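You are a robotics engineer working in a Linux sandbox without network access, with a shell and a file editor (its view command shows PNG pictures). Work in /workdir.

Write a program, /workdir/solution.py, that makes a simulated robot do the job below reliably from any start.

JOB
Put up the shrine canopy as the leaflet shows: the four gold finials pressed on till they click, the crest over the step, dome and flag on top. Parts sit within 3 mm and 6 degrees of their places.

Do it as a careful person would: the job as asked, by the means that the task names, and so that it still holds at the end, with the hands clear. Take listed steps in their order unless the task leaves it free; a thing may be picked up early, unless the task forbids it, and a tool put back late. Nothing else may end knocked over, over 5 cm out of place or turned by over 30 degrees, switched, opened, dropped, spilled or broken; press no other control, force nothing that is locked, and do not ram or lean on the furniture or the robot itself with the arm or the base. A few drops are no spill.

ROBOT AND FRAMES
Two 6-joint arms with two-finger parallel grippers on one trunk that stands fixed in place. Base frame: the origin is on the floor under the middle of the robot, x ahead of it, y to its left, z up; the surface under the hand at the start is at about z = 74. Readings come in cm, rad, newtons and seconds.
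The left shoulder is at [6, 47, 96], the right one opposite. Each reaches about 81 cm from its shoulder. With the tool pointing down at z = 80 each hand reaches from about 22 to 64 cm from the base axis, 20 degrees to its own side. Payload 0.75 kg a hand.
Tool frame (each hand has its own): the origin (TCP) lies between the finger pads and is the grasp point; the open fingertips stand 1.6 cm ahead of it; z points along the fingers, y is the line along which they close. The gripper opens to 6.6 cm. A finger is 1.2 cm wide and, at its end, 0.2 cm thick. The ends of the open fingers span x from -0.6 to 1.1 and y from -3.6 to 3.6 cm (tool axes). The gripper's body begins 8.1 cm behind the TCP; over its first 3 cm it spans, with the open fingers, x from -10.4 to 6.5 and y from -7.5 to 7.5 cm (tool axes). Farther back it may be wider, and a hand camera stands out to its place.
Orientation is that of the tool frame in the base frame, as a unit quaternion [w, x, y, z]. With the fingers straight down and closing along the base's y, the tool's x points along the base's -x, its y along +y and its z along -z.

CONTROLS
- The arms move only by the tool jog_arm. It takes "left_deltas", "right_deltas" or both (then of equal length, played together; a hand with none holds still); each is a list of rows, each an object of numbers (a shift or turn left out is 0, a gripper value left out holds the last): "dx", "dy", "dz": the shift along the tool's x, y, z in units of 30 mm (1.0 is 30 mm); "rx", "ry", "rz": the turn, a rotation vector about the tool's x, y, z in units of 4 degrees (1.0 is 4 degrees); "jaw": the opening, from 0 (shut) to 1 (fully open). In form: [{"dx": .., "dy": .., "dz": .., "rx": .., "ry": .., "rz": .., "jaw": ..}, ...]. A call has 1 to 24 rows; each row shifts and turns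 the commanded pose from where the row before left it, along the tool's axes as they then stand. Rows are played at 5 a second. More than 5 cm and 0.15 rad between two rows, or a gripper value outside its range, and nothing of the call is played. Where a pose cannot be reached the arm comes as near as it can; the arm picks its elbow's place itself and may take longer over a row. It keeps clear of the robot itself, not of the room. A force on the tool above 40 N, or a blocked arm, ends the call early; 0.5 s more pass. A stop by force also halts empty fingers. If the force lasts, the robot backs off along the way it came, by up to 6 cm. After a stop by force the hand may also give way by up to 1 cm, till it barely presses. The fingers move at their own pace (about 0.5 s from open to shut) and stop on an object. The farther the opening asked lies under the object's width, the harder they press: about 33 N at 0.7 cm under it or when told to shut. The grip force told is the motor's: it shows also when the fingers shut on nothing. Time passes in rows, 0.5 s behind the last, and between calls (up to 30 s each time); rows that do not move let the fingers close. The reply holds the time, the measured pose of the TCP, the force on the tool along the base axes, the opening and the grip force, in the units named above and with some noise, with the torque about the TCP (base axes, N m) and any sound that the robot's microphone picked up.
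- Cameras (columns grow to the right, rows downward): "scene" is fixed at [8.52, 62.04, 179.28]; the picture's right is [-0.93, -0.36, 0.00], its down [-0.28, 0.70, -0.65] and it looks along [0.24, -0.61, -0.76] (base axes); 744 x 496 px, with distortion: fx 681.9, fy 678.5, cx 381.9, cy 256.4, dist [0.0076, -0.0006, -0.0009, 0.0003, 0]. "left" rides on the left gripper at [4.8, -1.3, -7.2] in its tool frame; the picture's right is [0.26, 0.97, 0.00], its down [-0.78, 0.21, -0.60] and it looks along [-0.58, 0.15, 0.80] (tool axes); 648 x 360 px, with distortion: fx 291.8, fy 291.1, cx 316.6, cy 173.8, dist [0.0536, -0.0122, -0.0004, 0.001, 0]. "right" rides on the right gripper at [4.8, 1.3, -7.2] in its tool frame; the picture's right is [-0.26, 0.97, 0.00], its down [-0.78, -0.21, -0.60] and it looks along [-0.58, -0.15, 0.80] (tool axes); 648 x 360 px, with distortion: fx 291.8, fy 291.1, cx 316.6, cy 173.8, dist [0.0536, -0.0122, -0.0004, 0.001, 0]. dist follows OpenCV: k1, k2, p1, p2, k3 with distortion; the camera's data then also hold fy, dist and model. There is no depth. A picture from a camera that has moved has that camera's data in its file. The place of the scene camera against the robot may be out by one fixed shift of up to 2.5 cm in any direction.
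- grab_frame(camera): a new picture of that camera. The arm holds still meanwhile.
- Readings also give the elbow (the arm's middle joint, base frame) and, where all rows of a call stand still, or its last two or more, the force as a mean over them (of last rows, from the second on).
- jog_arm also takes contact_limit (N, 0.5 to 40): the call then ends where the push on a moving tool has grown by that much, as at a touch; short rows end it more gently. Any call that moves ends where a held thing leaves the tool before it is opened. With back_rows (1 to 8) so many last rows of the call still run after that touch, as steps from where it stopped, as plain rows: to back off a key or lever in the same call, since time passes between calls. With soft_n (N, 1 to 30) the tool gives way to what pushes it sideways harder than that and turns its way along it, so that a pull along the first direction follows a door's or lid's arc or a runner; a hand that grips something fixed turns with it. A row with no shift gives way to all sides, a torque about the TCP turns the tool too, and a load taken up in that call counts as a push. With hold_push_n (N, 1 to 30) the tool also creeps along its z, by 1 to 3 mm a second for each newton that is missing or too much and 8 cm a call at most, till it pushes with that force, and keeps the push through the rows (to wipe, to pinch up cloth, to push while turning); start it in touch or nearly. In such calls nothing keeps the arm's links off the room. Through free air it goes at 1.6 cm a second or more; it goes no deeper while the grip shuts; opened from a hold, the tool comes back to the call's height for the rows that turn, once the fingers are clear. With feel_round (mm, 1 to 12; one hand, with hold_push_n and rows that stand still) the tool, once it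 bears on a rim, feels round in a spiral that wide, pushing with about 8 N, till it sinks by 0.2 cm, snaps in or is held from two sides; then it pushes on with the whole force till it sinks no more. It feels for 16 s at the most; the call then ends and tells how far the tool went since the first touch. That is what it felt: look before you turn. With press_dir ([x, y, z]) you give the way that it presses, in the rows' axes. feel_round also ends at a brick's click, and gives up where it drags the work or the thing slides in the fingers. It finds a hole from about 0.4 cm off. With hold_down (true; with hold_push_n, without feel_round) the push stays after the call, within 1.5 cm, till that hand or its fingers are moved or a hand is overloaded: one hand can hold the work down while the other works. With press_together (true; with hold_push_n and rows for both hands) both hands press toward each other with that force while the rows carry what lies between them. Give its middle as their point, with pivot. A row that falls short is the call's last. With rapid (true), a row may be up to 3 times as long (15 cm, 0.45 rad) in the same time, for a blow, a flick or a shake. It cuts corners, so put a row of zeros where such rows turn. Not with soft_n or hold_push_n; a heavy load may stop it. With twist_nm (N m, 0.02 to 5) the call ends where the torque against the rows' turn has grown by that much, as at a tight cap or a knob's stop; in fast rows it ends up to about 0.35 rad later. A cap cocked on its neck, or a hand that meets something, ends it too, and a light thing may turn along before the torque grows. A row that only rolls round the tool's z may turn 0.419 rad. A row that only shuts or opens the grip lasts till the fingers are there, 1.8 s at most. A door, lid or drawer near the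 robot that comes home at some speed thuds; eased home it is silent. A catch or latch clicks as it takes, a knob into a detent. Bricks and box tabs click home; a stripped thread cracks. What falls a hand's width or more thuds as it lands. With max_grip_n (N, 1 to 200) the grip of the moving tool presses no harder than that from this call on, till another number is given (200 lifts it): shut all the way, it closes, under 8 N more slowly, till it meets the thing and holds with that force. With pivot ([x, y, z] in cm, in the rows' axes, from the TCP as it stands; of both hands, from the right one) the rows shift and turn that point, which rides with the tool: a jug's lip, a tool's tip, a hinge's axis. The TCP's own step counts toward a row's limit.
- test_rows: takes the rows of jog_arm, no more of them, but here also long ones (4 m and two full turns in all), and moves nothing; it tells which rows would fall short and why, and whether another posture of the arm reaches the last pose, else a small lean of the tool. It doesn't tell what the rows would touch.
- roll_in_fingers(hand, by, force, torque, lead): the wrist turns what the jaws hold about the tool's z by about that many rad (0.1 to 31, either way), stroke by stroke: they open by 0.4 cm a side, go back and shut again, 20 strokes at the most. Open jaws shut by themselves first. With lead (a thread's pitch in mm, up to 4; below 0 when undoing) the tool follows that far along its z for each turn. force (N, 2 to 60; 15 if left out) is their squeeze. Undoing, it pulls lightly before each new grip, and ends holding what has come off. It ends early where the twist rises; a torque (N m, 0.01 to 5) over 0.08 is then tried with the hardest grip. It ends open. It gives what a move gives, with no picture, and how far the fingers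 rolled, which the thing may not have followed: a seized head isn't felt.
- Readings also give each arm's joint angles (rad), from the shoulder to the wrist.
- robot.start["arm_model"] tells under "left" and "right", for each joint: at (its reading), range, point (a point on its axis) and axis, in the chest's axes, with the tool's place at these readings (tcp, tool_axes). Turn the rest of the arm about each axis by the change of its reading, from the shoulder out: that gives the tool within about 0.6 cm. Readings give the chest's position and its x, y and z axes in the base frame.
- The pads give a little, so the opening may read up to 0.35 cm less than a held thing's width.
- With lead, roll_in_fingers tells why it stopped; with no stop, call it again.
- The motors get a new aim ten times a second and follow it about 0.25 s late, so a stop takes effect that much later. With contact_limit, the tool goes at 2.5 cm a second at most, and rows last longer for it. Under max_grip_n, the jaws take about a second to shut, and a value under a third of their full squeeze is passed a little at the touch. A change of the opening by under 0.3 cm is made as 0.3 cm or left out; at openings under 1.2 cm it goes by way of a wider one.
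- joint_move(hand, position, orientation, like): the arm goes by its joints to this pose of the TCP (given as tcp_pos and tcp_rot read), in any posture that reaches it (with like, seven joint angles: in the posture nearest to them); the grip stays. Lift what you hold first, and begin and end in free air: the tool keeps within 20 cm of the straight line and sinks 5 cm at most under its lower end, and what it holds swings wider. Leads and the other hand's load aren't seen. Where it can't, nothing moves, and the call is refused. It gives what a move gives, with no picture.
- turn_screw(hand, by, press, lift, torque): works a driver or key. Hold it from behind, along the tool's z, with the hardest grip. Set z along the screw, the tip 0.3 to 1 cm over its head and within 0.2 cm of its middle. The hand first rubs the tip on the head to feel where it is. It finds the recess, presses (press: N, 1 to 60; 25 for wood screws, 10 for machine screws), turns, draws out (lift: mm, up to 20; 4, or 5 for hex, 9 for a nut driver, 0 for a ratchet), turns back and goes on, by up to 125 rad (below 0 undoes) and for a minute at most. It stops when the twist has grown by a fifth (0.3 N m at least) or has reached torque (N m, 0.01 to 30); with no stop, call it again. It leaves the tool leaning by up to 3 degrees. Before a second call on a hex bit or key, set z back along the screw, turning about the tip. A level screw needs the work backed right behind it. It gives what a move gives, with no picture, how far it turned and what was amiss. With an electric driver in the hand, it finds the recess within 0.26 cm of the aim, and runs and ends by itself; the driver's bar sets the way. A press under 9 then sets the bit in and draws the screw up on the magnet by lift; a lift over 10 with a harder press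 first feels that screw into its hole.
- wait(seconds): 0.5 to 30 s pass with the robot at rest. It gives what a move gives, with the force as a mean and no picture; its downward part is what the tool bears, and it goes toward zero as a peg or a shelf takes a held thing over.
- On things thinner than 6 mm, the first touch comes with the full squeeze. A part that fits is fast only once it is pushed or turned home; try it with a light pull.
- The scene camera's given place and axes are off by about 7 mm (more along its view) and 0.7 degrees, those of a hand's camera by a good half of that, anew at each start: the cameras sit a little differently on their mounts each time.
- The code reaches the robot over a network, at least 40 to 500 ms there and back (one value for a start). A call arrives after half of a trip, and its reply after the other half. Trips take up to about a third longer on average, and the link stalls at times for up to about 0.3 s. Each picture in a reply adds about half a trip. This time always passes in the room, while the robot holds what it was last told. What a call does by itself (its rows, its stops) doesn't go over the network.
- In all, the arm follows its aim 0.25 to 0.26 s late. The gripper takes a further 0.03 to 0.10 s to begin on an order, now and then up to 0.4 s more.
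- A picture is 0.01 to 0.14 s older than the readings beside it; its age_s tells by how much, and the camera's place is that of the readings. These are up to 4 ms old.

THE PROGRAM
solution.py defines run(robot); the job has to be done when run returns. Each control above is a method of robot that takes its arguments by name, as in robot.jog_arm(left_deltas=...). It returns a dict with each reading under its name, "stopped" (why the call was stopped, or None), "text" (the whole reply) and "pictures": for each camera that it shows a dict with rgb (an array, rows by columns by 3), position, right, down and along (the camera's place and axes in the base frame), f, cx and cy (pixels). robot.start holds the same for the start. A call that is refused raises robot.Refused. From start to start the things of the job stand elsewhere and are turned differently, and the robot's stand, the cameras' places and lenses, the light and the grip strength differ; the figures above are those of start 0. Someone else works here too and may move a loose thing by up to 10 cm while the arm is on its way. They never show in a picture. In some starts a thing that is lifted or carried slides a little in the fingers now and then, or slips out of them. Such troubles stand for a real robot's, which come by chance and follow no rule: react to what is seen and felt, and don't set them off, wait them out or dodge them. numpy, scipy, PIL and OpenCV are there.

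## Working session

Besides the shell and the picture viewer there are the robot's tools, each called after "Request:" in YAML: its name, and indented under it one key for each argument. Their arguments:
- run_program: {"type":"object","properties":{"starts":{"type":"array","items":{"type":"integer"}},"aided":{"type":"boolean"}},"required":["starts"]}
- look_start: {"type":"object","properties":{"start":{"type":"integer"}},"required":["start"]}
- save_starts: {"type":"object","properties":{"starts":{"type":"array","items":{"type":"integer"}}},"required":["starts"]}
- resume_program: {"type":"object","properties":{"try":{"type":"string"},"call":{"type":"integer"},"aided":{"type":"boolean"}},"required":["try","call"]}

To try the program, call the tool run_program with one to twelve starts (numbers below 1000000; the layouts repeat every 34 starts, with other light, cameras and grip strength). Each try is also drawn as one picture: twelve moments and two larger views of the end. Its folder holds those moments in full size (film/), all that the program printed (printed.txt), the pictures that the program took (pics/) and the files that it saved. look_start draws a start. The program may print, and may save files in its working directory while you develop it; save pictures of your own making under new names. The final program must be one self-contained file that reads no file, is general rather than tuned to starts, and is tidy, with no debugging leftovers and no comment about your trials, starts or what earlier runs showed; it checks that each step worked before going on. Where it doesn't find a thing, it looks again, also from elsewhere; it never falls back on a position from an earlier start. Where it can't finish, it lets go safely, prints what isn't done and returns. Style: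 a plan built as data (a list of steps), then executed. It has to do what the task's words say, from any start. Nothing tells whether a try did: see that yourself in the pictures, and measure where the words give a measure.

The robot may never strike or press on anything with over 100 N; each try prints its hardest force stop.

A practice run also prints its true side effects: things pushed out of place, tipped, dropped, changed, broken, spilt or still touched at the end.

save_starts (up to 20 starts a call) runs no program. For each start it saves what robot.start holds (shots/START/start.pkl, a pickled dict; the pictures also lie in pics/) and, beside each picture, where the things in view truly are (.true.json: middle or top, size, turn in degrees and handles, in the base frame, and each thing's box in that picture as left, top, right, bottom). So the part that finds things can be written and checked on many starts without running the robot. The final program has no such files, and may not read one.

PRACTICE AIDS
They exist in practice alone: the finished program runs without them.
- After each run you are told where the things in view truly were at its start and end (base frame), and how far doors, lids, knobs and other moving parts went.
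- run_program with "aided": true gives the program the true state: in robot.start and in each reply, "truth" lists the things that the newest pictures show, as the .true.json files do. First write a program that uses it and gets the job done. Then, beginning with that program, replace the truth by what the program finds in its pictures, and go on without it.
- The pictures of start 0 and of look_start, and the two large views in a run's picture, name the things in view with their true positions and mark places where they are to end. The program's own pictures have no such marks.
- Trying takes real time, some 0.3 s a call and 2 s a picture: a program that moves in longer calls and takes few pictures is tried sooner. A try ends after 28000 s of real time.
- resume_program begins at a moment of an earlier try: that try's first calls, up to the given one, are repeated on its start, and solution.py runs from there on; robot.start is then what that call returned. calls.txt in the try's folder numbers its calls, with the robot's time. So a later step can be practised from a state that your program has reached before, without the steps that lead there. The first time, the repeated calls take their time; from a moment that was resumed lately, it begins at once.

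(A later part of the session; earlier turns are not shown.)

```bash
cd /workdir && cat src/30_vision.py src/40_world.py
```

```text
# ---------------------------------------------------------------- pictures

def colour_table():
    """For each RGB value (32 levels a channel), how well it fits each colour class."""
    levels = (np.indices((32, 32, 32)).reshape(3, -1).T * 8 + 4).astype(np.float32) / 255
    hue, sat, val = cv2.cvtColor(levels[None], cv2.COLOR_RGB2HSV)[0].T

    def above(value, edge, soft):
        return np.clip((value - edge) / soft + 0.5, 0, 1)

    def hues(low, high, soft=6):
        off = np.abs((hue - (low + high) / 2 + 180) % 360 - 180)
        return above(-off, (low - high) / 2, soft)

    table = np.ones((GLARE + 1, len(hue)), np.float32)
    table[RED] = hues(-22, 13) * above(sat, 0.16, 0.1) * above(val, 0.33, 0.15)
    table[ORANGE] = hues(12, 43) * (0.6 * above(sat, 0.17, 0.1) + 0.4 * above(sat, 0.62, 0.12)) * above(val, 0.4, 0.15)
    table[ORANGE] = np.maximum(table[ORANGE], 0.6 * hues(12, 66) * above(sat, 0.08, 0.06) * above(val, 0.93, 0.06))
    table[YELLOW] = hues(33, 68) * above(sat, 0.3, 0.15) * above(val, 0.25, 0.1)
    table[SHINY] = np.maximum(table[YELLOW], hues(22, 68) * above(sat, 0.06, 0.05) * above(val, 0.95, 0.05))
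    table[GOLD] = hues(-5, 68) * above(sat, 0.4, 0.2) * above(val, 0.1, 0.08) * (0.6 + 0.4 * hues(8, 68))
    table[GREEN] = hues(80, 170, 15) * above(sat, 0.14, 0.1) * above(val, 0.1, 0.06)
    table[BLUE] = hues(200, 305, 15) * above(sat, 0.25, 0.15) * above(val, 0.14, 0.08)
    table[WOOD] = hues(13, 38) * above(sat, 0.2, 0.1) * above(-sat, -0.66, 0.1) * above(val, 0.2, 0.1)
    table[WHITE] = above(-sat, -0.24, 0.12) * above(val, 0.36, 0.1)
    table[DARK] = above(-val, -0.62, 0.2)
    table[ROBOT] = above(-val, -0.33, 0.1) * above(-sat * val, -0.09, 0.05)
    table[GLARE] = above(val, 0.86, 0.1) * above(-sat, -0.45, 0.2)
    return table


COLOUR_TABLE = colour_table()


def colour_code(rgb):
    level = np.minimum(rgb, 255).astype(np.int32) >> 3
    return level[..., 0] << 10 | level[..., 1] << 5 | level[..., 2]


class Lens:
    """Projection of a hand camera, and its given place in the tool frame."""

    def __init__(self, picture, tool):
        self.focal = np.array([picture["f"], picture.get("fy", picture["f"])])
        self.centre = np.array([picture["cx"], picture["cy"]])
        self.dist = np.array(picture.get("dist", np.zeros(5)), float)
        self.size = np.array(picture["rgb"].shape[1::-1])
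        self.mount = inv(tool) @ camera_pose(picture)

    def project(self, points):
        flat = np.clip(points[..., :2] / np.maximum(points[..., 2:], 1e-3), -1.6, 1.6)
        x, y = flat[..., 0], flat[..., 1]
        r2, (k1, k2, p1, p2) = x * x + y * y, self.dist[:4]
        gain = 1 + k1 * r2 + k2 * r2 * r2 + 2 * p1 * y + 2 * p2 * x
        return np.stack([x * gain + p2 * r2, y * gain + p1 * r2], -1) * self.focal + self.centre

    def rays(self, pixels):
        """Directions, scaled to a depth of 1."""
        rays = np.c_[(pixels - self.centre) / self.focal, np.ones(len(pixels))]
        for _ in range(4):
            rays[:, :2] += (pixels - self.project(rays)) / self.focal
        return rays

    def inside(self, pixels, border=4):
        return ((pixels > border) & (pixels < self.size - 1 - border)).all(-1)


def camera_pose(picture):
    left, _, right = np.linalg.svd(np.array([picture["right"], picture["down"], picture["along"]], float).T)
    pose = shift(picture["position"])
    pose[:3, :3] = left @ right
    return pose


class View:
    """A picture, with its colour cast taken out by the grey that it shows."""

    def __init__(self, hand, lens, rgb):
        self.hand, self.lens = hand, lens
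        some = rgb[::4, ::4].reshape(-1, 3).astype(np.float32)
        top, low = some.max(1), some.min(1)
        grey = some[(top - low < 0.24 * top) & (low > 80) & (top < 235)]
        gain = np.ones(3, np.float32)
        if len(grey) > 300:
            gain = np.median(grey.mean(1, keepdims=True) / grey, axis=0)
        image = rgb.astype(np.float32)
        self.image = image * (gain + np.maximum(0, 1 - gain) * np.clip((image - 225) / 30, 0, 1))
        half = cv2.resize(self.image, None, fx=0.5, fy=0.5, interpolation=cv2.INTER_AREA)
        self.colours = COLOUR_TABLE.T[colour_code(half)]
        self.colours[..., WHITE] *= half.max(2) / 255
        self.colours[..., DARK] = 1 - half.max(2) / 255
        self.colours[..., ROBOT] = 0
        self.blurred = cache(lambda blur: cv2.GaussianBlur(self.colours, (0, 0), blur / 2))

    def sample(self, pixels):
        return cv2.remap(self.image, pixels.astype(np.float32), None, cv2.INTER_LINEAR,
                         borderMode=cv2.BORDER_REPLICATE)

    def search(self, pixels, normals, sides, moves, count):
        """Seek the draw of unit normals, each moving the edge points, that suits their colours best."""
        _, sizes, ways = np.linalg.svd(moves.reshape(2 * len(moves), -1), full_matrices=False)
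        sizes, ways = sizes[:8] / np.sqrt(len(moves)) + 1e-6, ways[:8]
        moves, best, reach = moves @ ways.T, np.zeros(len(ways)), sizes[0]
        while True:
            blur = 7.0 if reach > 16 else 3.5 if reach > 5 else 1.8
            draws = best + np.vstack([0 * best, RNG.normal(size=(count, len(best))) * np.minimum(1, reach / sizes)])
            places, colours, score = pixels + np.tensordot(draws, moves, (1, 2)), self.blurred(blur), 0
            for sign in (-1, 1):
                cells = np.clip(places + sign * blur * normals, 0, self.lens.size - 1).astype(np.int32) // 2
                at = (cells[..., 1] * self.colours.shape[1] + cells[..., 0]) * len(COLOUR_TABLE)
                score += sign * (colours.take(at + sides[:, 1]) - colours.take(at + sides[:, 0])).mean(1)
            pick = (score - 0.003 * (draws ** 2).sum(1)).argmax()
            best, reach = draws[pick], reach / 2
            if reach < 1.5:
                return best @ ways, score[pick]

    def find_edges(self, pixels, normals, sides, reach):
        """Offsets along the normals to edges between the expected colours; NaN if none."""
        steps = np.arange(-2 * int(reach.max() + 4), 2 * int(reach.max() + 4) + 1) / 2
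        line = pixels[:, None] + steps[:, None] * normals[:, None]
        along = normals[:, None, ::-1] * (0.8, -0.8)
        profile = (self.sample(line - along) + self.sample(line) + self.sample(line + along)) / 3
        codes, offsets = colour_code(profile), steps[4:-4]
        contrast = norm(profile[:, 6:-2] - profile[:, 2:-6], axis=2)
        fit = np.ones(contrast.shape, np.float32)
        # Yellow paint shines cream in the light, but so does wood.
        sides = np.where((sides == YELLOW) & (sides[:, ::-1] != WOOD), SHINY, sides)
        for colour, here, there in ((sides[:, :1], codes[:, :-8], codes[:, 8:]),
                                    (sides[:, 1:], codes[:, 8:], codes[:, :-8])):
            fit *= np.maximum(COLOUR_TABLE[np.where(colour == ROBOT, ANY, colour), here],
                              0.35 * COLOUR_TABLE[GLARE, here] * (colour != DARK))
            fit *= 1 - np.isin(colour, (RED, YELLOW, SHINY, GREEN, BLUE)) * 0.8 * COLOUR_TABLE[colour, there]
            fit *= 1 - np.isin(colour, (ANY, WHITE)) * COLOUR_TABLE[ROBOT, here]
        nearness = np.exp(-0.5 * (offsets / reach[:, None]) ** 2) * (np.abs(offsets) <= reach[:, None])
        best, rows = (contrast * fit * nearness).argmax(1), np.arange(len(pixels))
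        window = profile[rows[:, None], best[:, None] + np.arange(9)]
        step = window[:, -1] - window[:, 0]
        share = ((window - window[:, :1]) * step[:, None]).sum(2) / ((step * step).sum(1, keepdims=True) + 1e-6)
        fine = 1.75 - 0.5 * share[:, 1:-1].sum(1)
        good = (contrast[rows, best] > 10) & (fit[rows, best] > 0.15) & (np.abs(fine) < 1.0)
        return np.where(good, offsets[best] + fine, np.nan)


class Scene:
    """Placed shapes, pooled for ray casts from the origin or, as hulls, for distance tests."""

    def __init__(self, placed, hulls=False):
        planes, balls = [], []
        for shape, pose in placed:
            own = shape.hulls if hulls else shape.planes
            normals = own[..., :3] @ pose[:3, :3].T
            planes.append(np.dstack([normals, own[..., 3] + normals @ pose[:3, 3]]))
            balls.append(np.c_[apply(pose, shape.balls[:, :3]), shape.balls[:, 3]])
        self.planes, self.balls = np.vstack(planes).astype(np.float32), np.vstack(balls).astype(np.float32)
        self.colours = np.concatenate([shape.colours for shape, _ in placed])
        self.solid = np.concatenate([shape.solid for shape, _ in placed])
        self.owners = np.concatenate([np.full(len(shape.colours), k) for k, (shape, _) in enumerate(placed)])

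    def cast(self, rays):
        """For each ray: its multiple at the first hit, the colour there and whose it is."""
        rays = rays.astype(np.float32)
        gap = (self.balls[:, :3] ** 2).sum(1) - self.balls[:, 3] ** 2
        ray, piece = np.nonzero(unit(rays) @ self.balls[:, :3].T >= np.where(gap > 0, np.sqrt(np.abs(gap)), -1e3))
        planes = self.planes[piece]
        slope = np.einsum("pfk,pk->pf", planes[..., :3], rays[ray]) + 1e-12
        cross = planes[..., 3] / slope
        enter, leave = np.where(slope < 0, cross, -np.inf).max(1), np.where(slope > 0, cross, np.inf).min(1)
        hits = np.nonzero((enter < leave) & (enter > 0))[0]
        hits = hits[np.argsort(-enter[hits])]
        depth, colour, owner = np.full(len(rays), np.inf), np.zeros(len(rays), int), np.full(len(rays), -1)
        depth[ray[hits]], colour[ray[hits]] = enter[hits], self.colours[piece[hits]]
        owner[ray[hits]] = self.owners[piece[hits]]
        return depth, colour, owner

    def room(self, balls, limit=3.0):
        """Least distance from each set of balls (..., n, 4) to the shapes, up to a limit."""
        flat = balls.reshape(-1, 4).astype(np.float32)
        out = np.full(len(flat), limit, np.float32)
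        low, high = flat[:, :3].min(0), flat[:, :3].max(0)
        apart = norm(self.balls[:, :3] - np.clip(self.balls[:, :3], low, high), axis=1)
        for owner in np.unique(self.owners[self.solid & (apart < self.balls[:, 3] + flat[:, 3].max() + limit)]):
            mine = np.nonzero(self.solid & (self.owners == owner))[0]
            middle = self.balls[mine, :3].mean(0)
            extent = (norm(self.balls[mine, :3] - middle, axis=1) + self.balls[mine, 3]).max()
            near = np.nonzero(norm(flat[:, :3] - middle, axis=1) < extent + flat[:, 3] + limit)[0]
            some = flat[near]
            for k in mine:
                close = np.nonzero(((some[:, :3] - self.balls[k, :3]) ** 2).sum(1)
                                   < (some[:, 3] + self.balls[k, 3] + limit) ** 2)[0]
                beyond = self.planes[k, :, :3] @ some[close, :3].T - self.planes[k, :, 3:]
                out[near[close]] = np.minimum(out[near[close]], beyond.max(0, initial=-np.inf) - some[close, 3])
        return out.reshape(balls.shape[:-1]).min(-1)


@dataclass
class Edges:
    """Edge points that a picture should show, in the frames of their things."""
    owners: np.ndarray
    points: np.ndarray
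    tangents: np.ndarray
    sides: np.ndarray

    def drawn(self, lens, placed):
        """Their pixels, their normals there, and how a twist of its thing moves each."""
        poses = np.array([pose for _, pose in placed])[self.owners]
        rot = poses[:, :3, :3]
        points = np.einsum("nij,nj->ni", rot, self.points) + poses[:, :3, 3]
        normals = edge_normals(lens, points, np.einsum("nij,nj->ni", rot, self.tangents))
        pixels = lens.project(points)
        slope = np.stack([lens.project(points + 0.01 * rot[:, :, k]) - pixels for k in range(3)], 2) / 0.01
        return pixels, normals, np.dstack([slope, np.cross(self.points[:, None], slope)])


def edge_normals(lens, points, tangents):
    along = unit(lens.project(points + 0.01 * tangents) - lens.project(points))
    return along[:, ::-1] * (1, -1)


def visible_edges(lens, placed, tracked):
    """Edges of the first `tracked` shapes, which are placed in the camera's frame."""
    found = []
    for k, (shape, pose) in enumerate(placed[:tracked]):
        planes = shape.planes.reshape(-1, 4)
        front = (planes[:, :3] @ inv(pose)[:3, 3] > planes[:, 3])[shape.faces]
        keep = np.where(shape.smooth, front[:, 0] != front[:, 1], front.any(1))
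        points, tangents = shape.points[keep], shape.tangents[keep]
        found.append(np.c_[np.full(len(points), k), points, tangents, apply(pose, points), tangents @ pose[:3, :3].T])
    found = np.vstack(found)
    found = found[(found[:, 9] > 2) & lens.inside(lens.project(found[:, 7:10]))]
    scene = Scene(placed)
    found = found[(1 - scene.cast(found[:, 7:10])[0]) * found[:, 9] < 0.06]
    cells = (lens.project(found[:, 7:10]) // 3).astype(int) @ (1, 1000)
    found = found[np.unique(cells, return_index=True)[1]]
    normals = edge_normals(lens, found[:, 7:10], found[:, 10:13]) / lens.focal
    rays = (found[:, 7:10] / found[:, 9:10])[:, None] + np.c_[normals, np.zeros(len(found))][:, None] * np.array(
        [-2.4, -0.6, 0.6, 2.4])[:, None]
    depth, colour, owner = (a.reshape(-1, 4) for a in scene.cast(rays.reshape(-1, 3)))
    own = owner == found[:, :1]
    keep = ((colour[:, ::2] == colour[:, 1::2]) & (own[:, ::2] == own[:, 1::2])).all(1)
    keep &= (colour[:, 1] != colour[:, 2]) & (own & (colour != ANY)).any(1)
    keep &= ~(~own & (depth < found[:, 9:10] - 1.0)).any(1)
    return Edges(found[keep, 0].astype(int), found[keep, 1:4], found[keep, 4:7], colour[keep, 1:3])


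# ---------------------------------------------------------------- the model of the table

def spread(xy, z, lean, yaw):
    """Standard deviations of a pose; the two angles are in degrees."""
    return np.array([xy, xy, z, lean * DEG, lean * DEG, yaw * DEG])


JOINT_SPREAD = np.array([1.0, 1.0, 1.2, 2.0, 2.5, 2.5]) * DEG
MOUNT_SPREAD = spread(0.35, 0.6, 0.35, 0.35)
WOBBLE_SPREAD = spread(0.07, 0.07, 0.12, 0.12)
MODEL_SPREAD = spread(0.012, 0.015, 0.1, 0.1)
SEATED = spread(0.04, 0.03, 0.5, 0.6)
ON_TABLE = spread(0.3, 0.03, 0.1, 1.5)
PUSHED = spread(1.5, 0.01, 0.01, 6)
SLID = np.array([0.5, 0.05, 0.6, 2 * DEG, 9 * DEG, 2 * DEG])
SLID_FLAT = SLID * (1, 0.3, 1, 0.15, 1, 0.15)
NOWHERE = shift(0, 0, -1000)


@dataclass(eq=False)
class Thing:
    """A body in the model. Its pose is relative to its parent: a thing, a hand or None.

    A part that is known to sit in its place in the shrine has that place as its seat.
    A finial that has snapped home is fast.
    """
    name: str
    pose: np.ndarray
    parent: object
    index: int
    seat: np.ndarray = None
    last_seen: np.ndarray = None
    fast: bool = False

    @property
    def shape(self):
        return SHAPES[self.name]

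    @property
    def state(self):
        return slice(self.index, self.index + 6)

    @property
    def root(self):
        return self.parent.root if isinstance(self.parent, Thing) else self

    @property
    def lost(self):
        return self.root.pose[2, 3] < -500

    @property
    def slide(self):
        """How far it may have moved unnoticed: on the table, or in the fingers, which keep a plate flat."""
        return PUSHED if self.parent is None else SLID_FLAT if self.name in PLATES else SLID

    def edge_on(self, hand):
        """Whether it is a plate in this hand, whose camera then cannot tell if it slides."""
        return self.name in PLATES and self.parent == hand


class World:
    """Kalman filter over the arms' errors and the poses of all things.

    An arm's errors are its joint offsets, its camera's mount, and a small wobble of the
    tool that holds only near the posture in which it was measured.
    """

    def __init__(self, start):
        self.joints, self.gap = {}, {}
        self.read(start)
        self.lens = {h: Lens(start["pictures"][h], forward(h, self.joints[h])) for h in HANDS}
        self.errors = {h: np.zeros((3, 6)) for h in HANDS}
        self.measured_at = dict(self.joints)
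        self.cov = np.diag(np.tile(np.r_[JOINT_SPREAD, MOUNT_SPREAD, WOBBLE_SPREAD], 2) ** 2)
        self.things, self.calibrated = [], False
        for name, parts in KIT.items():
            holder = self.add(name, NOWHERE, None)
            for part, x, y in parts:
                self.add(part, shift(x, y, TRAY_TOP), holder)

    def read(self, reply):
        """Take over a reply's readings; the tool's pose is read finer than the joints."""
        for hand in HANDS:
            joints = np.delete(reply[f"{hand}_joint angles"], 2)
            tool = shift(reply[f"{hand}_tcp_pos"])
            tool[:3, :3] = Rotation.from_quat(np.roll(reply[f"{hand}_tcp_rot"], -1)).as_matrix()
            self.joints[hand] = self.refine(hand, joints, tool)
            self.gap[hand] = reply[f"{hand}_finger_gap"]

    @staticmethod
    def refine(hand, joints, tool):
        weight = 1 / spread(0.012, 0.012, 0.04, 0.04)
        matrix = np.vstack([jacobian(hand, joints) * weight[:, None], np.eye(6) / 0.0006])
        miss = to_twist(inv(forward(hand, joints)) @ tool) * weight
        return joints + np.linalg.lstsq(matrix, np.r_[miss, np.zeros(6)], rcond=None)[0]

    # -- poses

    def wobble_kept(self, hand):
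        return np.exp(-norm(self.joints[hand] - self.measured_at[hand]) / 0.5)

    def tool(self, hand):
        offsets, _, wobble = self.errors[hand]
        return forward(hand, self.joints[hand] + offsets) @ from_twist(wobble * self.wobble_kept(hand))

    def mount(self, hand):
        return self.lens[hand].mount @ from_twist(self.errors[hand][1])

    def camera(self, hand):
        return self.tool(hand) @ self.mount(hand)

    def pose(self, frame):
        if isinstance(frame, Thing):
            return self.pose(frame.parent) @ frame.pose
        return np.eye(4) if frame is None else self.tool(frame)

    def motion(self, frame):
        """Twist of a thing or tool, in the base frame, for each number of the state."""
        if isinstance(frame, Thing):
            matrix = self.motion(frame.parent)
            matrix[:, frame.state] = adjoint(self.pose(frame))
            return matrix
        matrix = np.zeros((6, len(self.cov)))
        if frame is not None:
            at, outer = 18 * HANDS.index(frame), adjoint(self.tool(frame))
            matrix[:, at:at + 6] = outer @ jacobian(frame, self.joints[frame] + self.errors[frame][0])
            matrix[:, at + 12:at + 18] = outer
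        return matrix

    def doubt(self, thing, other, point=(0, 0, 0)):
        """Standard deviations, in the thing's axes, of one of its points against another frame."""
        matrix = adjoint(inv(self.pose(thing) @ shift(point))) @ (self.motion(thing) - self.motion(other))
        return np.sqrt(np.diag(matrix @ self.cov @ matrix.T))

    def named(self, name):
        return next(thing for thing in self.things if thing.name == name)

    def trays_x(self):
        return np.mean([self.named(name).pose[0, 3] for name in BOARDS[:2]])

    def blind(self):
        return any(self.named(name).lost for name in BOARDS)

    def family(self, frame):
        """A thing, or what a hand holds, with all that stands on it."""
        members = [frame] if isinstance(frame, Thing) else []
        return members + [m for thing in self.things if thing.parent == frame for m in self.family(thing)]

    def robot_shapes(self, hand):
        return arm_shapes(links(hand, self.joints[hand] + self.errors[hand][0]) + [self.tool(hand)], self.gap[hand])

    def placed(self, things):
        return [(thing.shape, self.pose(thing)) for thing in things if not thing.lost]

    def ghosts(self):
        """What is lost, where it was last; it may be there still."""
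        return [(thing.shape, thing.root.last_seen @ inv(thing.root.pose) @ self.pose(thing))
                for thing in self.things if thing.lost and thing.root.last_seen is not None]

    # -- changes

    def add(self, name, pose, parent):
        thing = Thing(name, pose, parent, len(self.cov))
        self.cov = np.pad(self.cov, (0, 6))
        self.things.append(thing)
        self.put(thing, pose, parent, SEATED)
        return thing

    def lose(self, thing):
        """Mark a thing as lost; one that has left a hand is taken to have fallen to the table."""
        thing.last_seen = self.pose(thing)
        if thing.parent in HANDS:
            thing.last_seen[2, 3] = TABLE
        self.put(thing, NOWHERE, None, SEATED)

    def put(self, thing, pose, parent, sigma):
        """Give the thing a new pose, and forget the old one."""
        thing.pose, thing.parent, thing.seat = pose, parent, None
        self.cov[thing.state] = self.cov[:, thing.state] = 0
        self.loosen(thing, sigma)

    def loosen(self, thing, sigma):
        """The thing may have moved by so much in its parent's axes; in a hand, about the TCP. The flag also rolls."""
        matrix = adjoint(inv(thing.pose) @ shift(thing.pose[:3, 3] * (thing.parent not in HANDS)))
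        self.cov[thing.state, thing.state] += matrix @ np.diag(sigma ** 2) @ matrix.T
        if thing.name == "flag" and thing.parent in HANDS:
            self.cov[thing.index + 5, thing.index + 5] += sigma[4] ** 2

    def settle_wobble(self):
        for k, hand in enumerate(HANDS):
            kept, part = self.wobble_kept(hand), slice(18 * k + 12, 18 * k + 18)
            self.errors[hand][2] *= kept
            self.cov[part] *= kept
            self.cov[:, part] *= kept
            self.cov[part, part] += np.diag((1.01 - kept ** 2) * WOBBLE_SPREAD ** 2)
            self.measured_at[hand] = self.joints[hand]

    def snapshot(self):
        return {h: e.copy() for h, e in self.errors.items()}, {t: t.pose for t in self.things}, self.cov.copy()

    def restore(self, snapshot, change=None):
        errors, poses, cov = snapshot
        self.cov = cov.copy()
        change = np.zeros(len(cov)) if change is None else change
        for k, hand in enumerate(HANDS):
            self.errors[hand] = errors[hand] + change[18 * k:18 * k + 18].reshape(3, 6)
        for thing, pose in poses.items():
            thing.pose = pose @ from_twist(change[thing.state])

    # -- measuring

    def in_camera(self, hand, things):
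        """The things, and after them the robot, as shapes in the camera's frame."""
        back = inv(self.camera(hand))
        placed = self.placed(things) + self.robot_shapes(hand)[:2] + self.robot_shapes(OTHER[hand])
        return [(shape, back @ pose) for shape, pose in placed]

    def in_sight(self, hand):
        """The things that a camera may see, and how each moves against it with the state."""
        camera, at = self.camera(hand), 18 * HANDS.index(hand)
        middles = [apply(inv(camera) @ self.pose(t), [t.shape.middle])[0] for t in self.things]
        things = [t for t, m in zip(self.things, middles)
                  if not t.lost and (m[2] * np.array([1.2, 0.7]) + 1.6 * t.shape.radius > np.abs(m[:2])).all()]
        eye = self.motion(hand)
        eye[:, at + 6:at + 12] = adjoint(camera)
        return things, [adjoint(inv(self.pose(t))) @ (self.motion(t) - eye) for t in things]

    def update(self, view):
        """Fit the model to a fresh picture. What has moved on the table or in a hand is sought nearby."""
        self.settle_wobble()
        prior = self.snapshot()
        seen = self.fit_most(view)
        for thing in self.things:
            matched, expected = self.tally(seen, thing)
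            if thing.root is thing and not thing.edge_on(view.hand) and expected >= 12 and matched < 0.65 * expected:
                fitted = self.snapshot()
                self.restore(prior)
                self.loosen(thing, thing.slide)
                loose, again = self.snapshot(), self.fit_most(view)
                better, of = self.tally(again, thing)
                if better > max(matched + 0.2 * expected, 0.6 * of, 14):
                    prior, seen = loose, again
                else:
                    self.restore(fitted)
        return seen

    def tally(self, seen, thing):
        return np.sum([seen.get(member, (0, 0)) for member in self.family(thing)], 0)

    def fit_most(self, view):
        """Fit, leaving out what doesn't match; returns (edge points matched, expected) for each thing.

        Until the arms' errors are known a false match does lasting harm, so then a whole tray has to match well.
        """
        prior, left_out = self.snapshot(), {}
        for _ in range(3):
            self.restore(prior)
            seen = self.fit(view, prior, left_out)
            wrong = {t: n for t, n in seen.items() if n[1] >= 8 and n[0] < 0.3 * n[1]
                     or not self.calibrated and self.tally(seen, t.root) @ (1, -0.62) < 0}
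            if not wrong:
                break
            left_out.update(wrong)
        return {**seen, **left_out}

    def align(self, view, things, maps, left_out):
        """A first change of the state, by colours alone, where edges may be far from their places."""
        placed = self.in_camera(view.hand, things)
        edges = visible_edges(view.lens, placed, len(things))
        pixels, normals, moves = edges.drawn(view.lens, placed)
        values, vectors = np.linalg.eigh(self.cov)
        root = vectors * np.sqrt(np.abs(values))
        moves = moves @ (np.array(maps) @ root)[edges.owners]
        counted = np.array([thing not in left_out for thing in things])[edges.owners]
        unsure = np.nonzero(counted & (norm(moves, axis=(1, 2)) > 3))[0]
        if len(unsure) < 10:
            return np.zeros(len(root))
        some = unsure[::1 + len(unsure) // 250]
        return root @ view.search(pixels[some], normals[some], edges.sides[some], moves[some], 700)[0]

    def fit(self, view, prior, left_out):
        """Iterated Kalman update from the edges in a picture."""
        lens, cov = view.lens, prior[2]
        things, maps = self.in_sight(view.hand)
        if not things:
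            return {}
        change, seen, drawn, limit = self.align(view, things, maps, left_out), {}, None, 9.0
        self.restore(prior, change)
        while True:
            placed = self.in_camera(view.hand, things)
            where = lens.project(apply(np.array([pose for _, pose in placed]), [(0, 0, 0), (0, 0, 5), (4, 0, 0)]))
            if drawn is None or np.abs(where - drawn)[:len(things)].max() > 2.5:
                edges, drawn = visible_edges(lens, placed, len(things)), where
            if not len(edges.owners):
                return seen
            pixels, normals, moves = edges.drawn(lens, placed)
            rows = np.einsum("ni,nij->nj", normals, moves)
            doubts = np.array([m @ cov @ m.T for m in maps])[edges.owners]
            reach = np.minimum(2 + 2.5 * np.sqrt(np.abs(np.einsum("ni,nij,nj->n", rows, doubts, rows))), limit)
            offsets = view.find_edges(pixels, normals, edges.sides, reach)
            found, offsets = np.isfinite(offsets), np.nan_to_num(offsets)
            groups = [(k, np.nonzero(edges.owners == k)[0]) for k, t in enumerate(things) if t not in left_out]
            misses, before = offsets.copy(), change
            for scale in (2.0, 4.0, 5.0):
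                weights = found / (np.maximum(0.5, reach / scale) ** 2 + misses ** 2)
                info, pull = np.zeros_like(cov), np.zeros(len(cov))
                for k, mine in groups:
                    own = rows[mine].T * weights[mine] @ rows[mine]
                    soften = maps[k].T @ inv(np.eye(6) + own * MODEL_SPREAD ** 2)
                    info += soften @ own @ maps[k]
                    pull += soften @ (rows[mine].T @ (weights * offsets)[mine] + own @ maps[k] @ before)
                after = np.linalg.solve(np.eye(len(cov)) + cov @ info, cov)
                change = after @ pull
                steps = np.array([m @ (change - before) for m in maps])
                misses = offsets - (rows * steps[edges.owners]).sum(1)
            self.restore(prior, change)
            self.cov = (after + after.T) / 2
            seen = {things[k]: (int((found & (np.abs(misses) < 1.2))[mine].sum()), len(mine)) for k, mine in groups}
            if limit <= 2.5:
                return seen
            limit = max(2.5, 0.62 * reach.max())

    def foresee(self, hand, joints, thing, other, point):
        """The doubt that would be left after a picture from another posture."""
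        kept, now, measured_at = self.snapshot(), self.joints[hand], dict(self.measured_at)
        self.joints[hand] = joints - self.errors[hand][0]
        self.settle_wobble()
        things, maps = self.in_sight(hand)
        if thing in things:
            placed, info = self.in_camera(hand, things), np.zeros_like(self.cov)
            edges = visible_edges(self.lens[hand], placed, len(things))
            rows = np.einsum("ni,nij->nj", *edges.drawn(self.lens[hand], placed)[1:])
            for k, matrix in enumerate(maps):
                own = rows[edges.owners == k].T @ rows[edges.owners == k]
                info += matrix.T @ inv(np.eye(6) + own * MODEL_SPREAD ** 2) @ own @ matrix
            self.cov = np.linalg.solve(np.eye(len(info)) + self.cov @ info, self.cov)
        doubt = self.doubt(thing, other, point)
        self.joints[hand], self.measured_at = now, measured_at
        self.restore(kept)
        return doubt
```

```bash
cd /workdir && cat src/45_finding.py src/50_room.py src/65_scout.py
```

```text
# ---------------------------------------------------------------- finding things

# The colour by which a thing is first spotted, and the tilts (degrees) at which it can rest.
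KEY_COLOUR = {"parts tray": WOOD, "roof tray": WOOD, "plinth": RED, "roof": RED, "screen": BLUE, "railing": WHITE,
              "crest": YELLOW, "pillar": GREEN, "finial": YELLOW, "dome": YELLOW, "flag": ORANGE}
TILTS = {"screen": (90, -90, 0), "railing": (90, 0), "crest": (90, -90, 0), "pillar": (90, 0), "finial": (90, 0),
         "dome": (0, 123), "flag": (96, -96, 0)}


def plate_play(depth):
    """A plate may lean in its slot, hang in it by one corner, or stand beside it."""
    half = shift(0, 0, depth / 2)
    return np.concatenate([inv(half) @ turn(0, np.arange(-12, 13, 3) * DEG) @ half,
                           half @ turn(1, np.array([-12, -6, 6, 12]) * DEG),
                           shift(0, np.linspace(-0.8, 0.8, 5), depth)]), spread(0.08, 0.1, 1.5, 1.5)


# Other poses that a thing can have in its place and that look much alike, and how exact each such guess is.
PLAY = {"flag": (turn(2, np.arange(24, 340, 12) * DEG), spread(0.05, 0.05, 3, 5)),
        "plinth": (turn(2, np.array([180 * DEG])), spread(0.3, 0.02, 0.05, 2)),
        "screen": plate_play(1.4), "railing": plate_play(1.4), "crest": plate_play(1.0)}
IN_GRIP = np.array([shift(x, 0, z) @ turn(1, swing * DEG)
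                    for x, z, swing in product((-1.2, 0, 1.2), (-1.2, 0, 1.2), range(-30, 31, 15))])


def resting_poses(name):
    """Ways to rest on a surface, with the key colour over the origin; and the height of that colour."""
    shape = SHAPES[name]
    for tilt in TILTS.get(name, (0,)):
        pose = turn(0, tilt * DEG)
        middle = apply(pose, shape.balls[shape.colours == KEY_COLOUR[name], :3])
        middle = middle[middle[:, 2] > middle[:, 2].mean() - 0.5].mean(0)
        lowest = apply(pose, shape.corners)[:, 2].min()
        step = 360 if name in TURNED and tilt == 0 else 20
        yield turn(2, np.arange(0, 360, step) * DEG) @ shift(-middle[0], -middle[1], -lowest) @ pose, middle[2] - lowest


def seeds(world, view, thing, height):
    """Places on the table or a board with much of the thing's key colour that nothing else explains."""
    key, camera = KEY_COLOUR[thing.name], world.camera(view.hand)
    fit = np.maximum(view.colours[..., key], view.colours[..., YELLOW] * (key == ORANGE))
    cells = np.argwhere(fit > 0.5)
    cells = cells[RNG.permutation(len(cells))[:6000]]
    rays = view.lens.rays(2.0 * cells[:, ::-1] + 0.5)
    things = [t for t in world.things if not t.lost]
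    depth, colour, owner = Scene(world.in_camera(view.hand, things)).cast(rays)
    rays = rays @ camera[:3, :3].T
    on_board = np.isin(owner, [k for k, t in enumerate(things) if t.name in BOARDS + ("roof",)])
    unexplained = view.colours[cells[:, 0], cells[:, 1], colour] < 0.5
    unexplained |= (colour == WOOD) & (fit[tuple(cells.T)] > 0.9) & (key != WOOD)
    free = (owner < 0) | on_board & unexplained
    floor = np.where(on_board, camera[2, 3] + np.where(on_board, depth, 0) * rays[:, 2], TABLE)
    depth = (floor + height - camera[2, 3]) / np.minimum(rays[:, 2], -1e-3)
    points = np.c_[camera[:2, 3] + depth[:, None] * rays[:, :2], floor]
    low, high = (15, 80) if world.blind() else world.trays_x() + np.array([-25, 25])
    on_table = (points[:, 0] > low) & (points[:, 0] < high) & (np.abs(points[:, 1]) < 90)
    points = points[free & on_table & (depth < 75)][:700]
    apart = norm(points[:, None] - points, axis=2) / (0.8 * thing.shape.radius)
    left = np.ones(len(points), bool)
    for _ in range(4):
        if left.sum() < 5:
            return
        near = left & (apart[(np.exp(-apart ** 2) @ left * left).argmax()] < 1)
        left &= ~near
        yield np.r_[points[near, :2].mean(0), np.median(points[near, 2])]


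def worth_of(matched, expected):
    return matched - 1.2 * (expected - matched)


def clearly_better(matched, expected):
    return max(15, worth_of(matched, expected) + 0.4 * expected + 5)


def try_poses(world, view, thing, poses, sigma, to_beat):
    """Fit a thing from each of some poses, and keep the best fit that beats a worth; returns what that matched."""
    before, best, family = world.snapshot(), (None, {}), world.family(thing)
    for pose in poses:
        world.put(thing, pose, thing.parent, sigma)
        seen = world.fit(view, world.snapshot(), [t for t in world.things if t not in family])
        worth = worth_of(*world.tally(seen, thing))
        if worth > to_beat:
            best, to_beat = (world.snapshot(), seen), worth
        world.restore(before)
    world.restore(best[0] or before)
    return best[1]


def follow_in_grip(world, view, part, matched, expected):
    """Seek a held part that a picture doesn't bear out in other poses between the fingers; returns what matched."""
    if part.edge_on(view.hand) or expected < 25 or matched > (0.55 if part.name == "flag" else 0.34) * expected:
        return {}
    poses = np.concatenate([IN_GRIP @ part.pose] + [part.pose @ PLAY["flag"][0]] * (part.name == "flag"))
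    return try_poses(world, view, part, poses, part.slide, clearly_better(matched, expected))


def locate(world, view, thing, to_beat=12):
    """Try to find a lost thing, with all that stands on it, in a picture that is already fitted."""
    back = inv(world.camera(view.hand))
    members = [(t.shape, inv(thing.pose) @ world.pose(t)) for t in world.family(thing)]
    others = world.in_camera(view.hand, world.things)
    board, guesses = thing.name in BOARDS, []
    sigma = spread(0.25 * thing.shape.radius, 0.02 if board else 0.4, 0.05 if board else 5, 8)
    for poses, height in resting_poses(thing.name):
        if thing.name == "roof":  # Its front and back look much alike, and it is not apt to have turned round.
            poses = poses[poses[:, :3, 0] @ thing.last_seen[:3, 0] > 0]
        for seed in seeds(world, view, thing, height):
            here = []
            for pose in shift(seed) @ poses:
                placed = [(shape, back @ pose @ own) for shape, own in members]
                edges = visible_edges(view.lens, placed + others, len(placed))
                if len(edges.owners) >= 20:
                    pixels, normals, moves = edges.drawn(view.lens, placed)
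                    about = adjoint(inv(pose) @ shift(seed + (0, 0, height))) * sigma
                    moves = moves @ np.array([adjoint(inv(own)) @ about for _, own in members])[edges.owners]
                    some = slice(None, None, 1 + len(pixels) // 120)
                    draw, score = view.search(pixels[some], normals[some], edges.sides[some], moves[some], 120)
                    here.append((score * len(pixels) ** 0.5, pose @ from_twist(about @ draw)))
            guesses += sorted(here, key=lambda guess: -guess[0])[:4 if board else 2]
    poses = [pose for _, pose in sorted(guesses, key=lambda guess: -guess[0])[:4 if board else 20]]
    poses += [thing.last_seen] * (thing.last_seen is not None)
    return try_poses(world, view, thing, poses, sigma + spread(1.0 * board, 0, 0, 0), max(to_beat, 50 * board))


# ---------------------------------------------------------------- free room and paths

def fill(piece, radius, across, deep, layers):
    """Balls along the faces of a four-sided piece, in layers given as shares of its height."""
    balls = []
    for share in layers:
        low, _, high, _ = piece.lower + share * (piece.upper - piece.lower)
        size = min(radius, 0.55 * (high - low)[:2].min() + 0.05)
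        inset = np.minimum(0.85 * size, (high - low) / 2)
        balls += [[*(low + inset + (high - low - 2 * inset) * (x, y, 0)), size]
                  for x, y in product(np.linspace(0, 1, across), np.linspace(0, 1, deep))]
    return np.array(balls)


FINGER_BALLS = np.vstack([fill(FINGER[0], 1.4, 3, 1, (0.03, 0.14, 0.27, 0.44, 0.65, 0.9)),
                          fill(FINGER[1], 1.4, 3, 1, (0.45,))])
PALM_BALLS = np.vstack([fill(piece, *grid) for piece, grid in zip(PALM.pieces, (
    (0.7, 4, 7, (0.24, 0.76)), (1.5, 3, 2, (0.25, 0.75)), (2.5, 2, 2, (0.1, 0.35, 0.6, 0.85)), (1.4, 2, 2, (0.5,))))])
ARM_BALLS = np.array([(0, 0, -z, 3.4) for z in range(2, 32, 5)], float)
# With the elbow straighter than this, the joints' friction reads as a large force on the tool.
STRETCHED = 0.8


def carried(balls, pose):
    centres = apply(pose, balls[:, :3])
    return np.concatenate([centres, np.broadcast_to(balls[:, 3:], centres.shape[:-1] + (1,))], -1)


def hand_balls(gaps):
    """Balls that fill the palm, and the fingers at one or more openings."""
    finger = np.vstack([FINGER_BALLS + (0, gap / 2, 0, 0) for gap in np.atleast_1d(gaps)])
    return np.vstack([finger, finger * (1, -1, 1, 1), PALM_BALLS])


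def shape_balls(shape):
    cells = np.round(shape.points / max(1.0, shape.radius / 6)).astype(int)
    points = shape.points[np.unique(cells, axis=0, return_index=True)[1]]
    return np.c_[points, np.full(len(points), 0.3)]


def spare_turn(joints):
    return np.minimum(joints - JOINT_LOW, JOINT_HIGH - joints).min(-1)


def solve(hand, tools, near=None):
    """Joint angles for tool poses, and how awkward they are or how far from a posture (infinite if out of reach)."""
    options, costs = [], []
    for flip in (False, True):
        joints, reach = inverse(hand, tools, flip)
        spare = spare_turn(joints)
        if near is None:
            within = (reach > 0.9) & (spare > 0.07)
            roll, nod, spin = np.moveaxis(joints[..., 3:], -1, 0)
            cost = (0.25 * roll ** 2 + 6 * np.maximum(0, 0.5 - np.abs(nod)) + 0.05 * spin ** 2
                    + 0.05 * np.maximum(0, 7 - reach) ** 2 + 5 * np.maximum(0, 0.25 - spare))
        else:
            within, cost = (reach > 0.2) & (spare > 0), np.abs(joints - near).sum(-1)
        options.append(joints)
        costs.append(np.where(within, cost, np.inf))
    return np.where((costs[0] <= costs[1])[..., None], *options), np.minimum(*costs)


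def strain(hand, tools):
    """The risk that tool poses turn out to be beyond the arm's reach or a joint's range."""
    reach, spare = inverse(hand, tools)[1], spare_turn(solve(hand, tools)[0])
    return 2.5 * np.maximum(0, 2.5 - reach) + 40 * np.maximum(0, 0.17 - spare)


class Room:
    """The free room for one arm, with what it holds, among the table and some shapes."""

    def __init__(self, hand, placed, gaps, load=()):
        self.hand, self.scene = hand, Scene(placed, hulls=True)
        self.balls = np.vstack([hand_balls(gaps)] + [carried(shape_balls(shape), pose) for shape, pose in load])

    def at(self, joints, limit=2.5):
        frames = links(self.hand, joints)
        balls = np.concatenate([carried(self.balls, frames[-1]), carried(ARM_BALLS, frames[3])], -2)
        return np.minimum(self.scene.room(balls, limit), (balls[..., 2] - balls[..., 3]).min(-1) - TABLE + 0.25)

    def passes(self, start, goal, margin, ends):
        """Whether the joint-linear move keeps a margin; it may be less close to tight ends."""
        count = int(np.abs(goal - start) @ (45, 45, 35, 15, 22, 10) / 1.6) + 2
        joints = start + np.linspace(0, 1, count)[:, None] * (goal - start)
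        need = np.full(count, margin)
        for end, room in ends:
            need = np.minimum(need, room - 0.15 + 0.15 * np.abs(joints - end) @ (15, 15, 12, 5, 7, 3))
        coarse_then_fine = [part for part in (slice(2, None, 5), slice(None)) if len(joints[part])]
        return all((self.at(joints[part]) >= need[part]).all() for part in coarse_then_fine)

    def path(self, start, goal):
        """Postures, up to the goal, between which joint-linear moves are free."""
        ends = list(zip((start, goal), self.at(np.array([start, goal]))))
        lifts = shift([(0, 0, 5), (0, 0, 10), (0, 0, 16)])
        around = shift([step for step in product((-5, 0, 5), (-5, 0, 5), (1.5, 6)) if any(step[:2])])
        nearby = []
        for end, room in ends:
            tool = forward(self.hand, end)
            inward = shift(unit(SHOULDER[self.hand] - tool[:3, 3]) * (7, 7, 0))
            tools = [lifts @ tool, lifts @ inward @ tool, lifts @ tool @ shift(0, 0, -7)]
            if room < 2:
                tools.append(around @ tool)
            joints, apart = solve(self.hand, np.concatenate(tools), end)
            nearby.append(joints[apart < 2.5])
        middle = start + RNG.uniform(0, 1, (40, 1)) * (goal - start)
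        middle += RNG.normal((0, -0.4, -0.1, 0, 0, 0), (0.3, 0.3, 0.3, 0.3, 0.4, 0.5), (40, 6))
        vias = np.clip(np.vstack(nearby + [middle]), JOINT_LOW + 0.05, JOINT_HIGH - 0.05)
        vias = vias[vias[:, 2] > min(STRETCHED, start[2], goal[2]) - 0.02]
        nodes = np.vstack([start, goal, vias[self.at(vias) > 1.0]])
        for margin in (1.8, 0.8):
            lengths = np.abs(nodes[:, None] - nodes) @ (3, 3, 2, 1, 1, 0.5) + 0.5
            free = set()
            for _ in range(150):
                graph = np.where(np.isfinite(lengths), lengths, 0)
                distance, before = dijkstra(graph, indices=1, return_predecessors=True)
                if np.isinf(distance[0]):
                    break
                route = [0]
                while route[-1] != 1:
                    route.append(before[route[-1]])
                for a, b in zip(route, route[1:]):
                    if (a, b) not in free and not self.passes(nodes[a], nodes[b], margin, ends):
                        lengths[a, b] = lengths[b, a] = np.inf
                        break
                    free.add((a, b))
                else:
                    return nodes[route[1:]]
        raise NoWay(f"no free way for the {self.hand} arm")


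# ---------------------------------------------------------------- looking round

class Scout(Rig):
    """Brings the cameras to where they are needed, and finds what is lost."""

    def __init__(self, robot):
        super().__init__(robot)
        self.visited, self.surveyed = {hand: [self.posture(hand)] for hand in HANDS}, False

    def viewpoints(self, hand, target, distances, steepness=-1.0, work=()):
        """Postures that show a point from different sides, and how awkward each is.

        They leave room for the other arm to bring its tool to the poses in work.
        """
        mount = self.world.mount(hand)
        turns = np.array([turn(2, way * DEG) @ turn(1, -tilt * DEG) @ DOWN @ turn(2, roll * DEG) for way, tilt, roll
                          in product(range(0, 360, 20), range(0, 106, 15), (-90, -45, 0, 45, 90, 160, 200))])
        foci = apply(mount, [(0, -0.15 * distance, distance) for distance in distances])
        tools = np.concatenate([shift(target) @ turns @ shift(-focus) for focus in foci])
        sight = (tools @ mount)[:, :3, 3] - target
        joints, cost = solve(hand, tools)
        cost += 0.15 * np.abs(joints - self.posture(hand)).sum(1) + 5 * (joints[:, 2] < STRETCHED + 0.1)
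        cost += np.where(unit(sight)[:, 2] > steepness, 0, np.inf)
        order = np.argsort(cost)[:min(400, np.isfinite(cost).sum())]
        if len(order):
            other = [shape for joints in solve(OTHER[hand], np.reshape(work, (-1, 4, 4)))[0]
                     for shape in arm_shapes(links(OTHER[hand], joints), FULL_GAP)]
            order = order[self.room(hand, other).at(joints[order]) > 2.4]
        cells = np.c_[heading(sight) // 0.7, unit(sight)[:, 2] // 0.3, norm(sight, axis=1) // 7][order]
        best = order[np.sort(np.unique(cells, axis=0, return_index=True)[1])]
        return joints[best], cost[best]

    def go_to_best(self, hand, postures, costs):
        for k in np.argsort(costs)[:3]:
            with suppress(NoWay):
                if norm(postures[k] - self.posture(hand)) > 0.01:
                    self.travel(hand, postures[k])
                return

    def watch(self, hand, thing, other, point=(0, 0, 0), stay=0.0, work=()):
        """Bring a camera to where it tells most about a point of a thing against another frame."""
        world = self.world
        target = apply(world.pose(thing), [(np.array(point) + thing.shape.middle) / 2])[0]
        postures, costs = self.viewpoints(hand, target, (16, 23, 32, 45), work=work)
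        postures, costs = np.vstack([self.posture(hand), postures[:24]]), np.r_[0, costs[:24] + 1]
        costs += np.where(norm(postures - postures[0], axis=1) < 0.3, stay, 0)
        kept = world.snapshot()
        world.loosen(thing, spread(0.2, 0.2, 2, 2))
        weights = (1, 1, 0.5, 3, 3, 0 if thing.name in TURNED else 4)
        doubts = [norm(world.foresee(hand, joints, thing, other, point) * weights) for joints in postures]
        world.restore(kept)
        self.go_to_best(hand, postures, np.log(doubts) + 0.06 * costs)

    def scan(self, hand, target, distance):
        """Look down on a point from a posture unlike the former ones, and seek there what is lost."""
        world = self.world
        self.park(OTHER[hand])
        postures, costs = self.viewpoints(hand, np.asarray(target), (distance, 1.25 * distance), 0.6)
        novelty = norm(postures[:, None] - self.visited[hand], axis=2).min(1)
        self.go_to_best(hand, postures, 0.5 * costs - np.minimum(novelty, 1.2))
        self.visited[hand].append(self.posture(hand))
        self.look(hand)
        for thing in world.things:
            if not world.calibrated and thing.name in ("dome", "flag") and self.shows(thing) is False:
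                world.put(thing, NOWHERE, None, SEATED)
            if thing.parent is None and thing.lost and (thing.name in BOARDS or not world.blind()):
                locate(world, self.view, thing)

    def nearest_hand(self, point):
        free = [hand for hand in HANDS if not self.held(hand)]
        return min(free, key=lambda hand: norm(SHOULDER[hand][:2] - point[:2]))

    def relocate(self, thing):
        """Take another pose for a thing if that suits the last picture clearly better; tell whether one did."""
        world, seen = self.world, {}
        before, tally = world.snapshot(), world.tally(self.sights[-1], thing)
        if thing.parent is None and thing.name not in BOARDS:
            world.lose(thing)
            seen = locate(world, self.view, thing, max(20, 1.2 * worth_of(*tally) + 12))
            if not seen:
                world.restore(before)
        elif thing.name in PLAY and thing.parent not in HANDS:
            poses, sigma = PLAY[thing.name]
            seen = try_poses(world, self.view, thing, thing.pose @ poses, sigma, clearly_better(*tally))
        self.sights[-1].update(seen)
        return bool(seen)

    def confirm(self, thing):
        """Look at a thing from other sides; tell whether it is where the model has it."""
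        hand, votes = self.nearest_hand(self.world.pose(thing)[:, 3]), []
        enough = 0.55 if thing.parent is None else 0.45
        self.park(OTHER[hand])
        while len(votes) < 4 and votes.count(True) < 2 and votes.count(False) < 2:
            self.watch(hand, thing, hand, stay=np.inf)
            self.look(hand)
            votes = [None] * (len(votes) + 1) if self.relocate(thing) else votes + [self.shows(thing, enough)]
        votes[-1] = self.shows(thing, enough)
        return votes.count(True) >= max(1, votes.count(False))

    def find(self, thing):
        """Make sure of a thing; if need be search the table for it, first where it was last."""
        world, misses = self.world, 0
        last = thing.last_seen if thing.lost else world.pose(thing)
        while thing.lost or not self.confirm(thing):
            if not thing.lost:
                world.lose(thing)
            thing.last_seen = last
            middle = 46 if world.blind() else world.trays_x()
            targets = [(middle + x, y, TABLE) for x in (-12, 10) for y in (-20, -45, 5, -65, 30)]
            if last is not None:
                targets = [last[:3, 3]] * 3 + sorted(targets, key=lambda target: norm(target - last[:3, 3]))
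            if misses >= 2 * len(targets):
                raise Trouble(f"the {thing.name} is nowhere to be seen")
            target, misses = targets[misses % len(targets)], misses + 1
            self.scan(self.nearest_hand(target), target, 30)

    def survey(self):
        """Find all things; the views from many postures also tell the errors of the arms."""
        world = self.world
        if self.surveyed:
            return
        for hand in HANDS:
            self.park(hand)
        for hand, y in (("left", 25), ("left", 0), ("right", -20), ("right", -45)):
            self.scan(hand, (46, y, TABLE), 42)
        for name in BOARDS:
            if world.named(name).lost:
                self.find(world.named(name))
        self.backdrop = shift(world.trays_x() + 17, 0, TABLE)
        for hand, tray in zip(HANDS[::-1], BOARDS[1::-1]):
            for name in (tray, "plinth") * 3:
                self.scan(hand, world.named(name).pose[:3, 3] - np.r_[RNG.uniform((0, -5), (12, 5)), 0], 28)
                self.relocate(world.named(name))
                if self.shows(world.named(name)) is False:
                    self.find(world.named(name))
        world.calibrated = True
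        for name in ("flag", "dome"):
            self.find(world.named(name))
            self.backdrop[0, 3] = max(self.backdrop[0, 3], world.named(name).pose[0, 3] + 8)
        roof = world.named("roof")  # It helps to tell how its tray is turned, but lies loose on it.
        world.put(roof, world.pose(roof), None, ON_TABLE)
        self.surveyed = True
```

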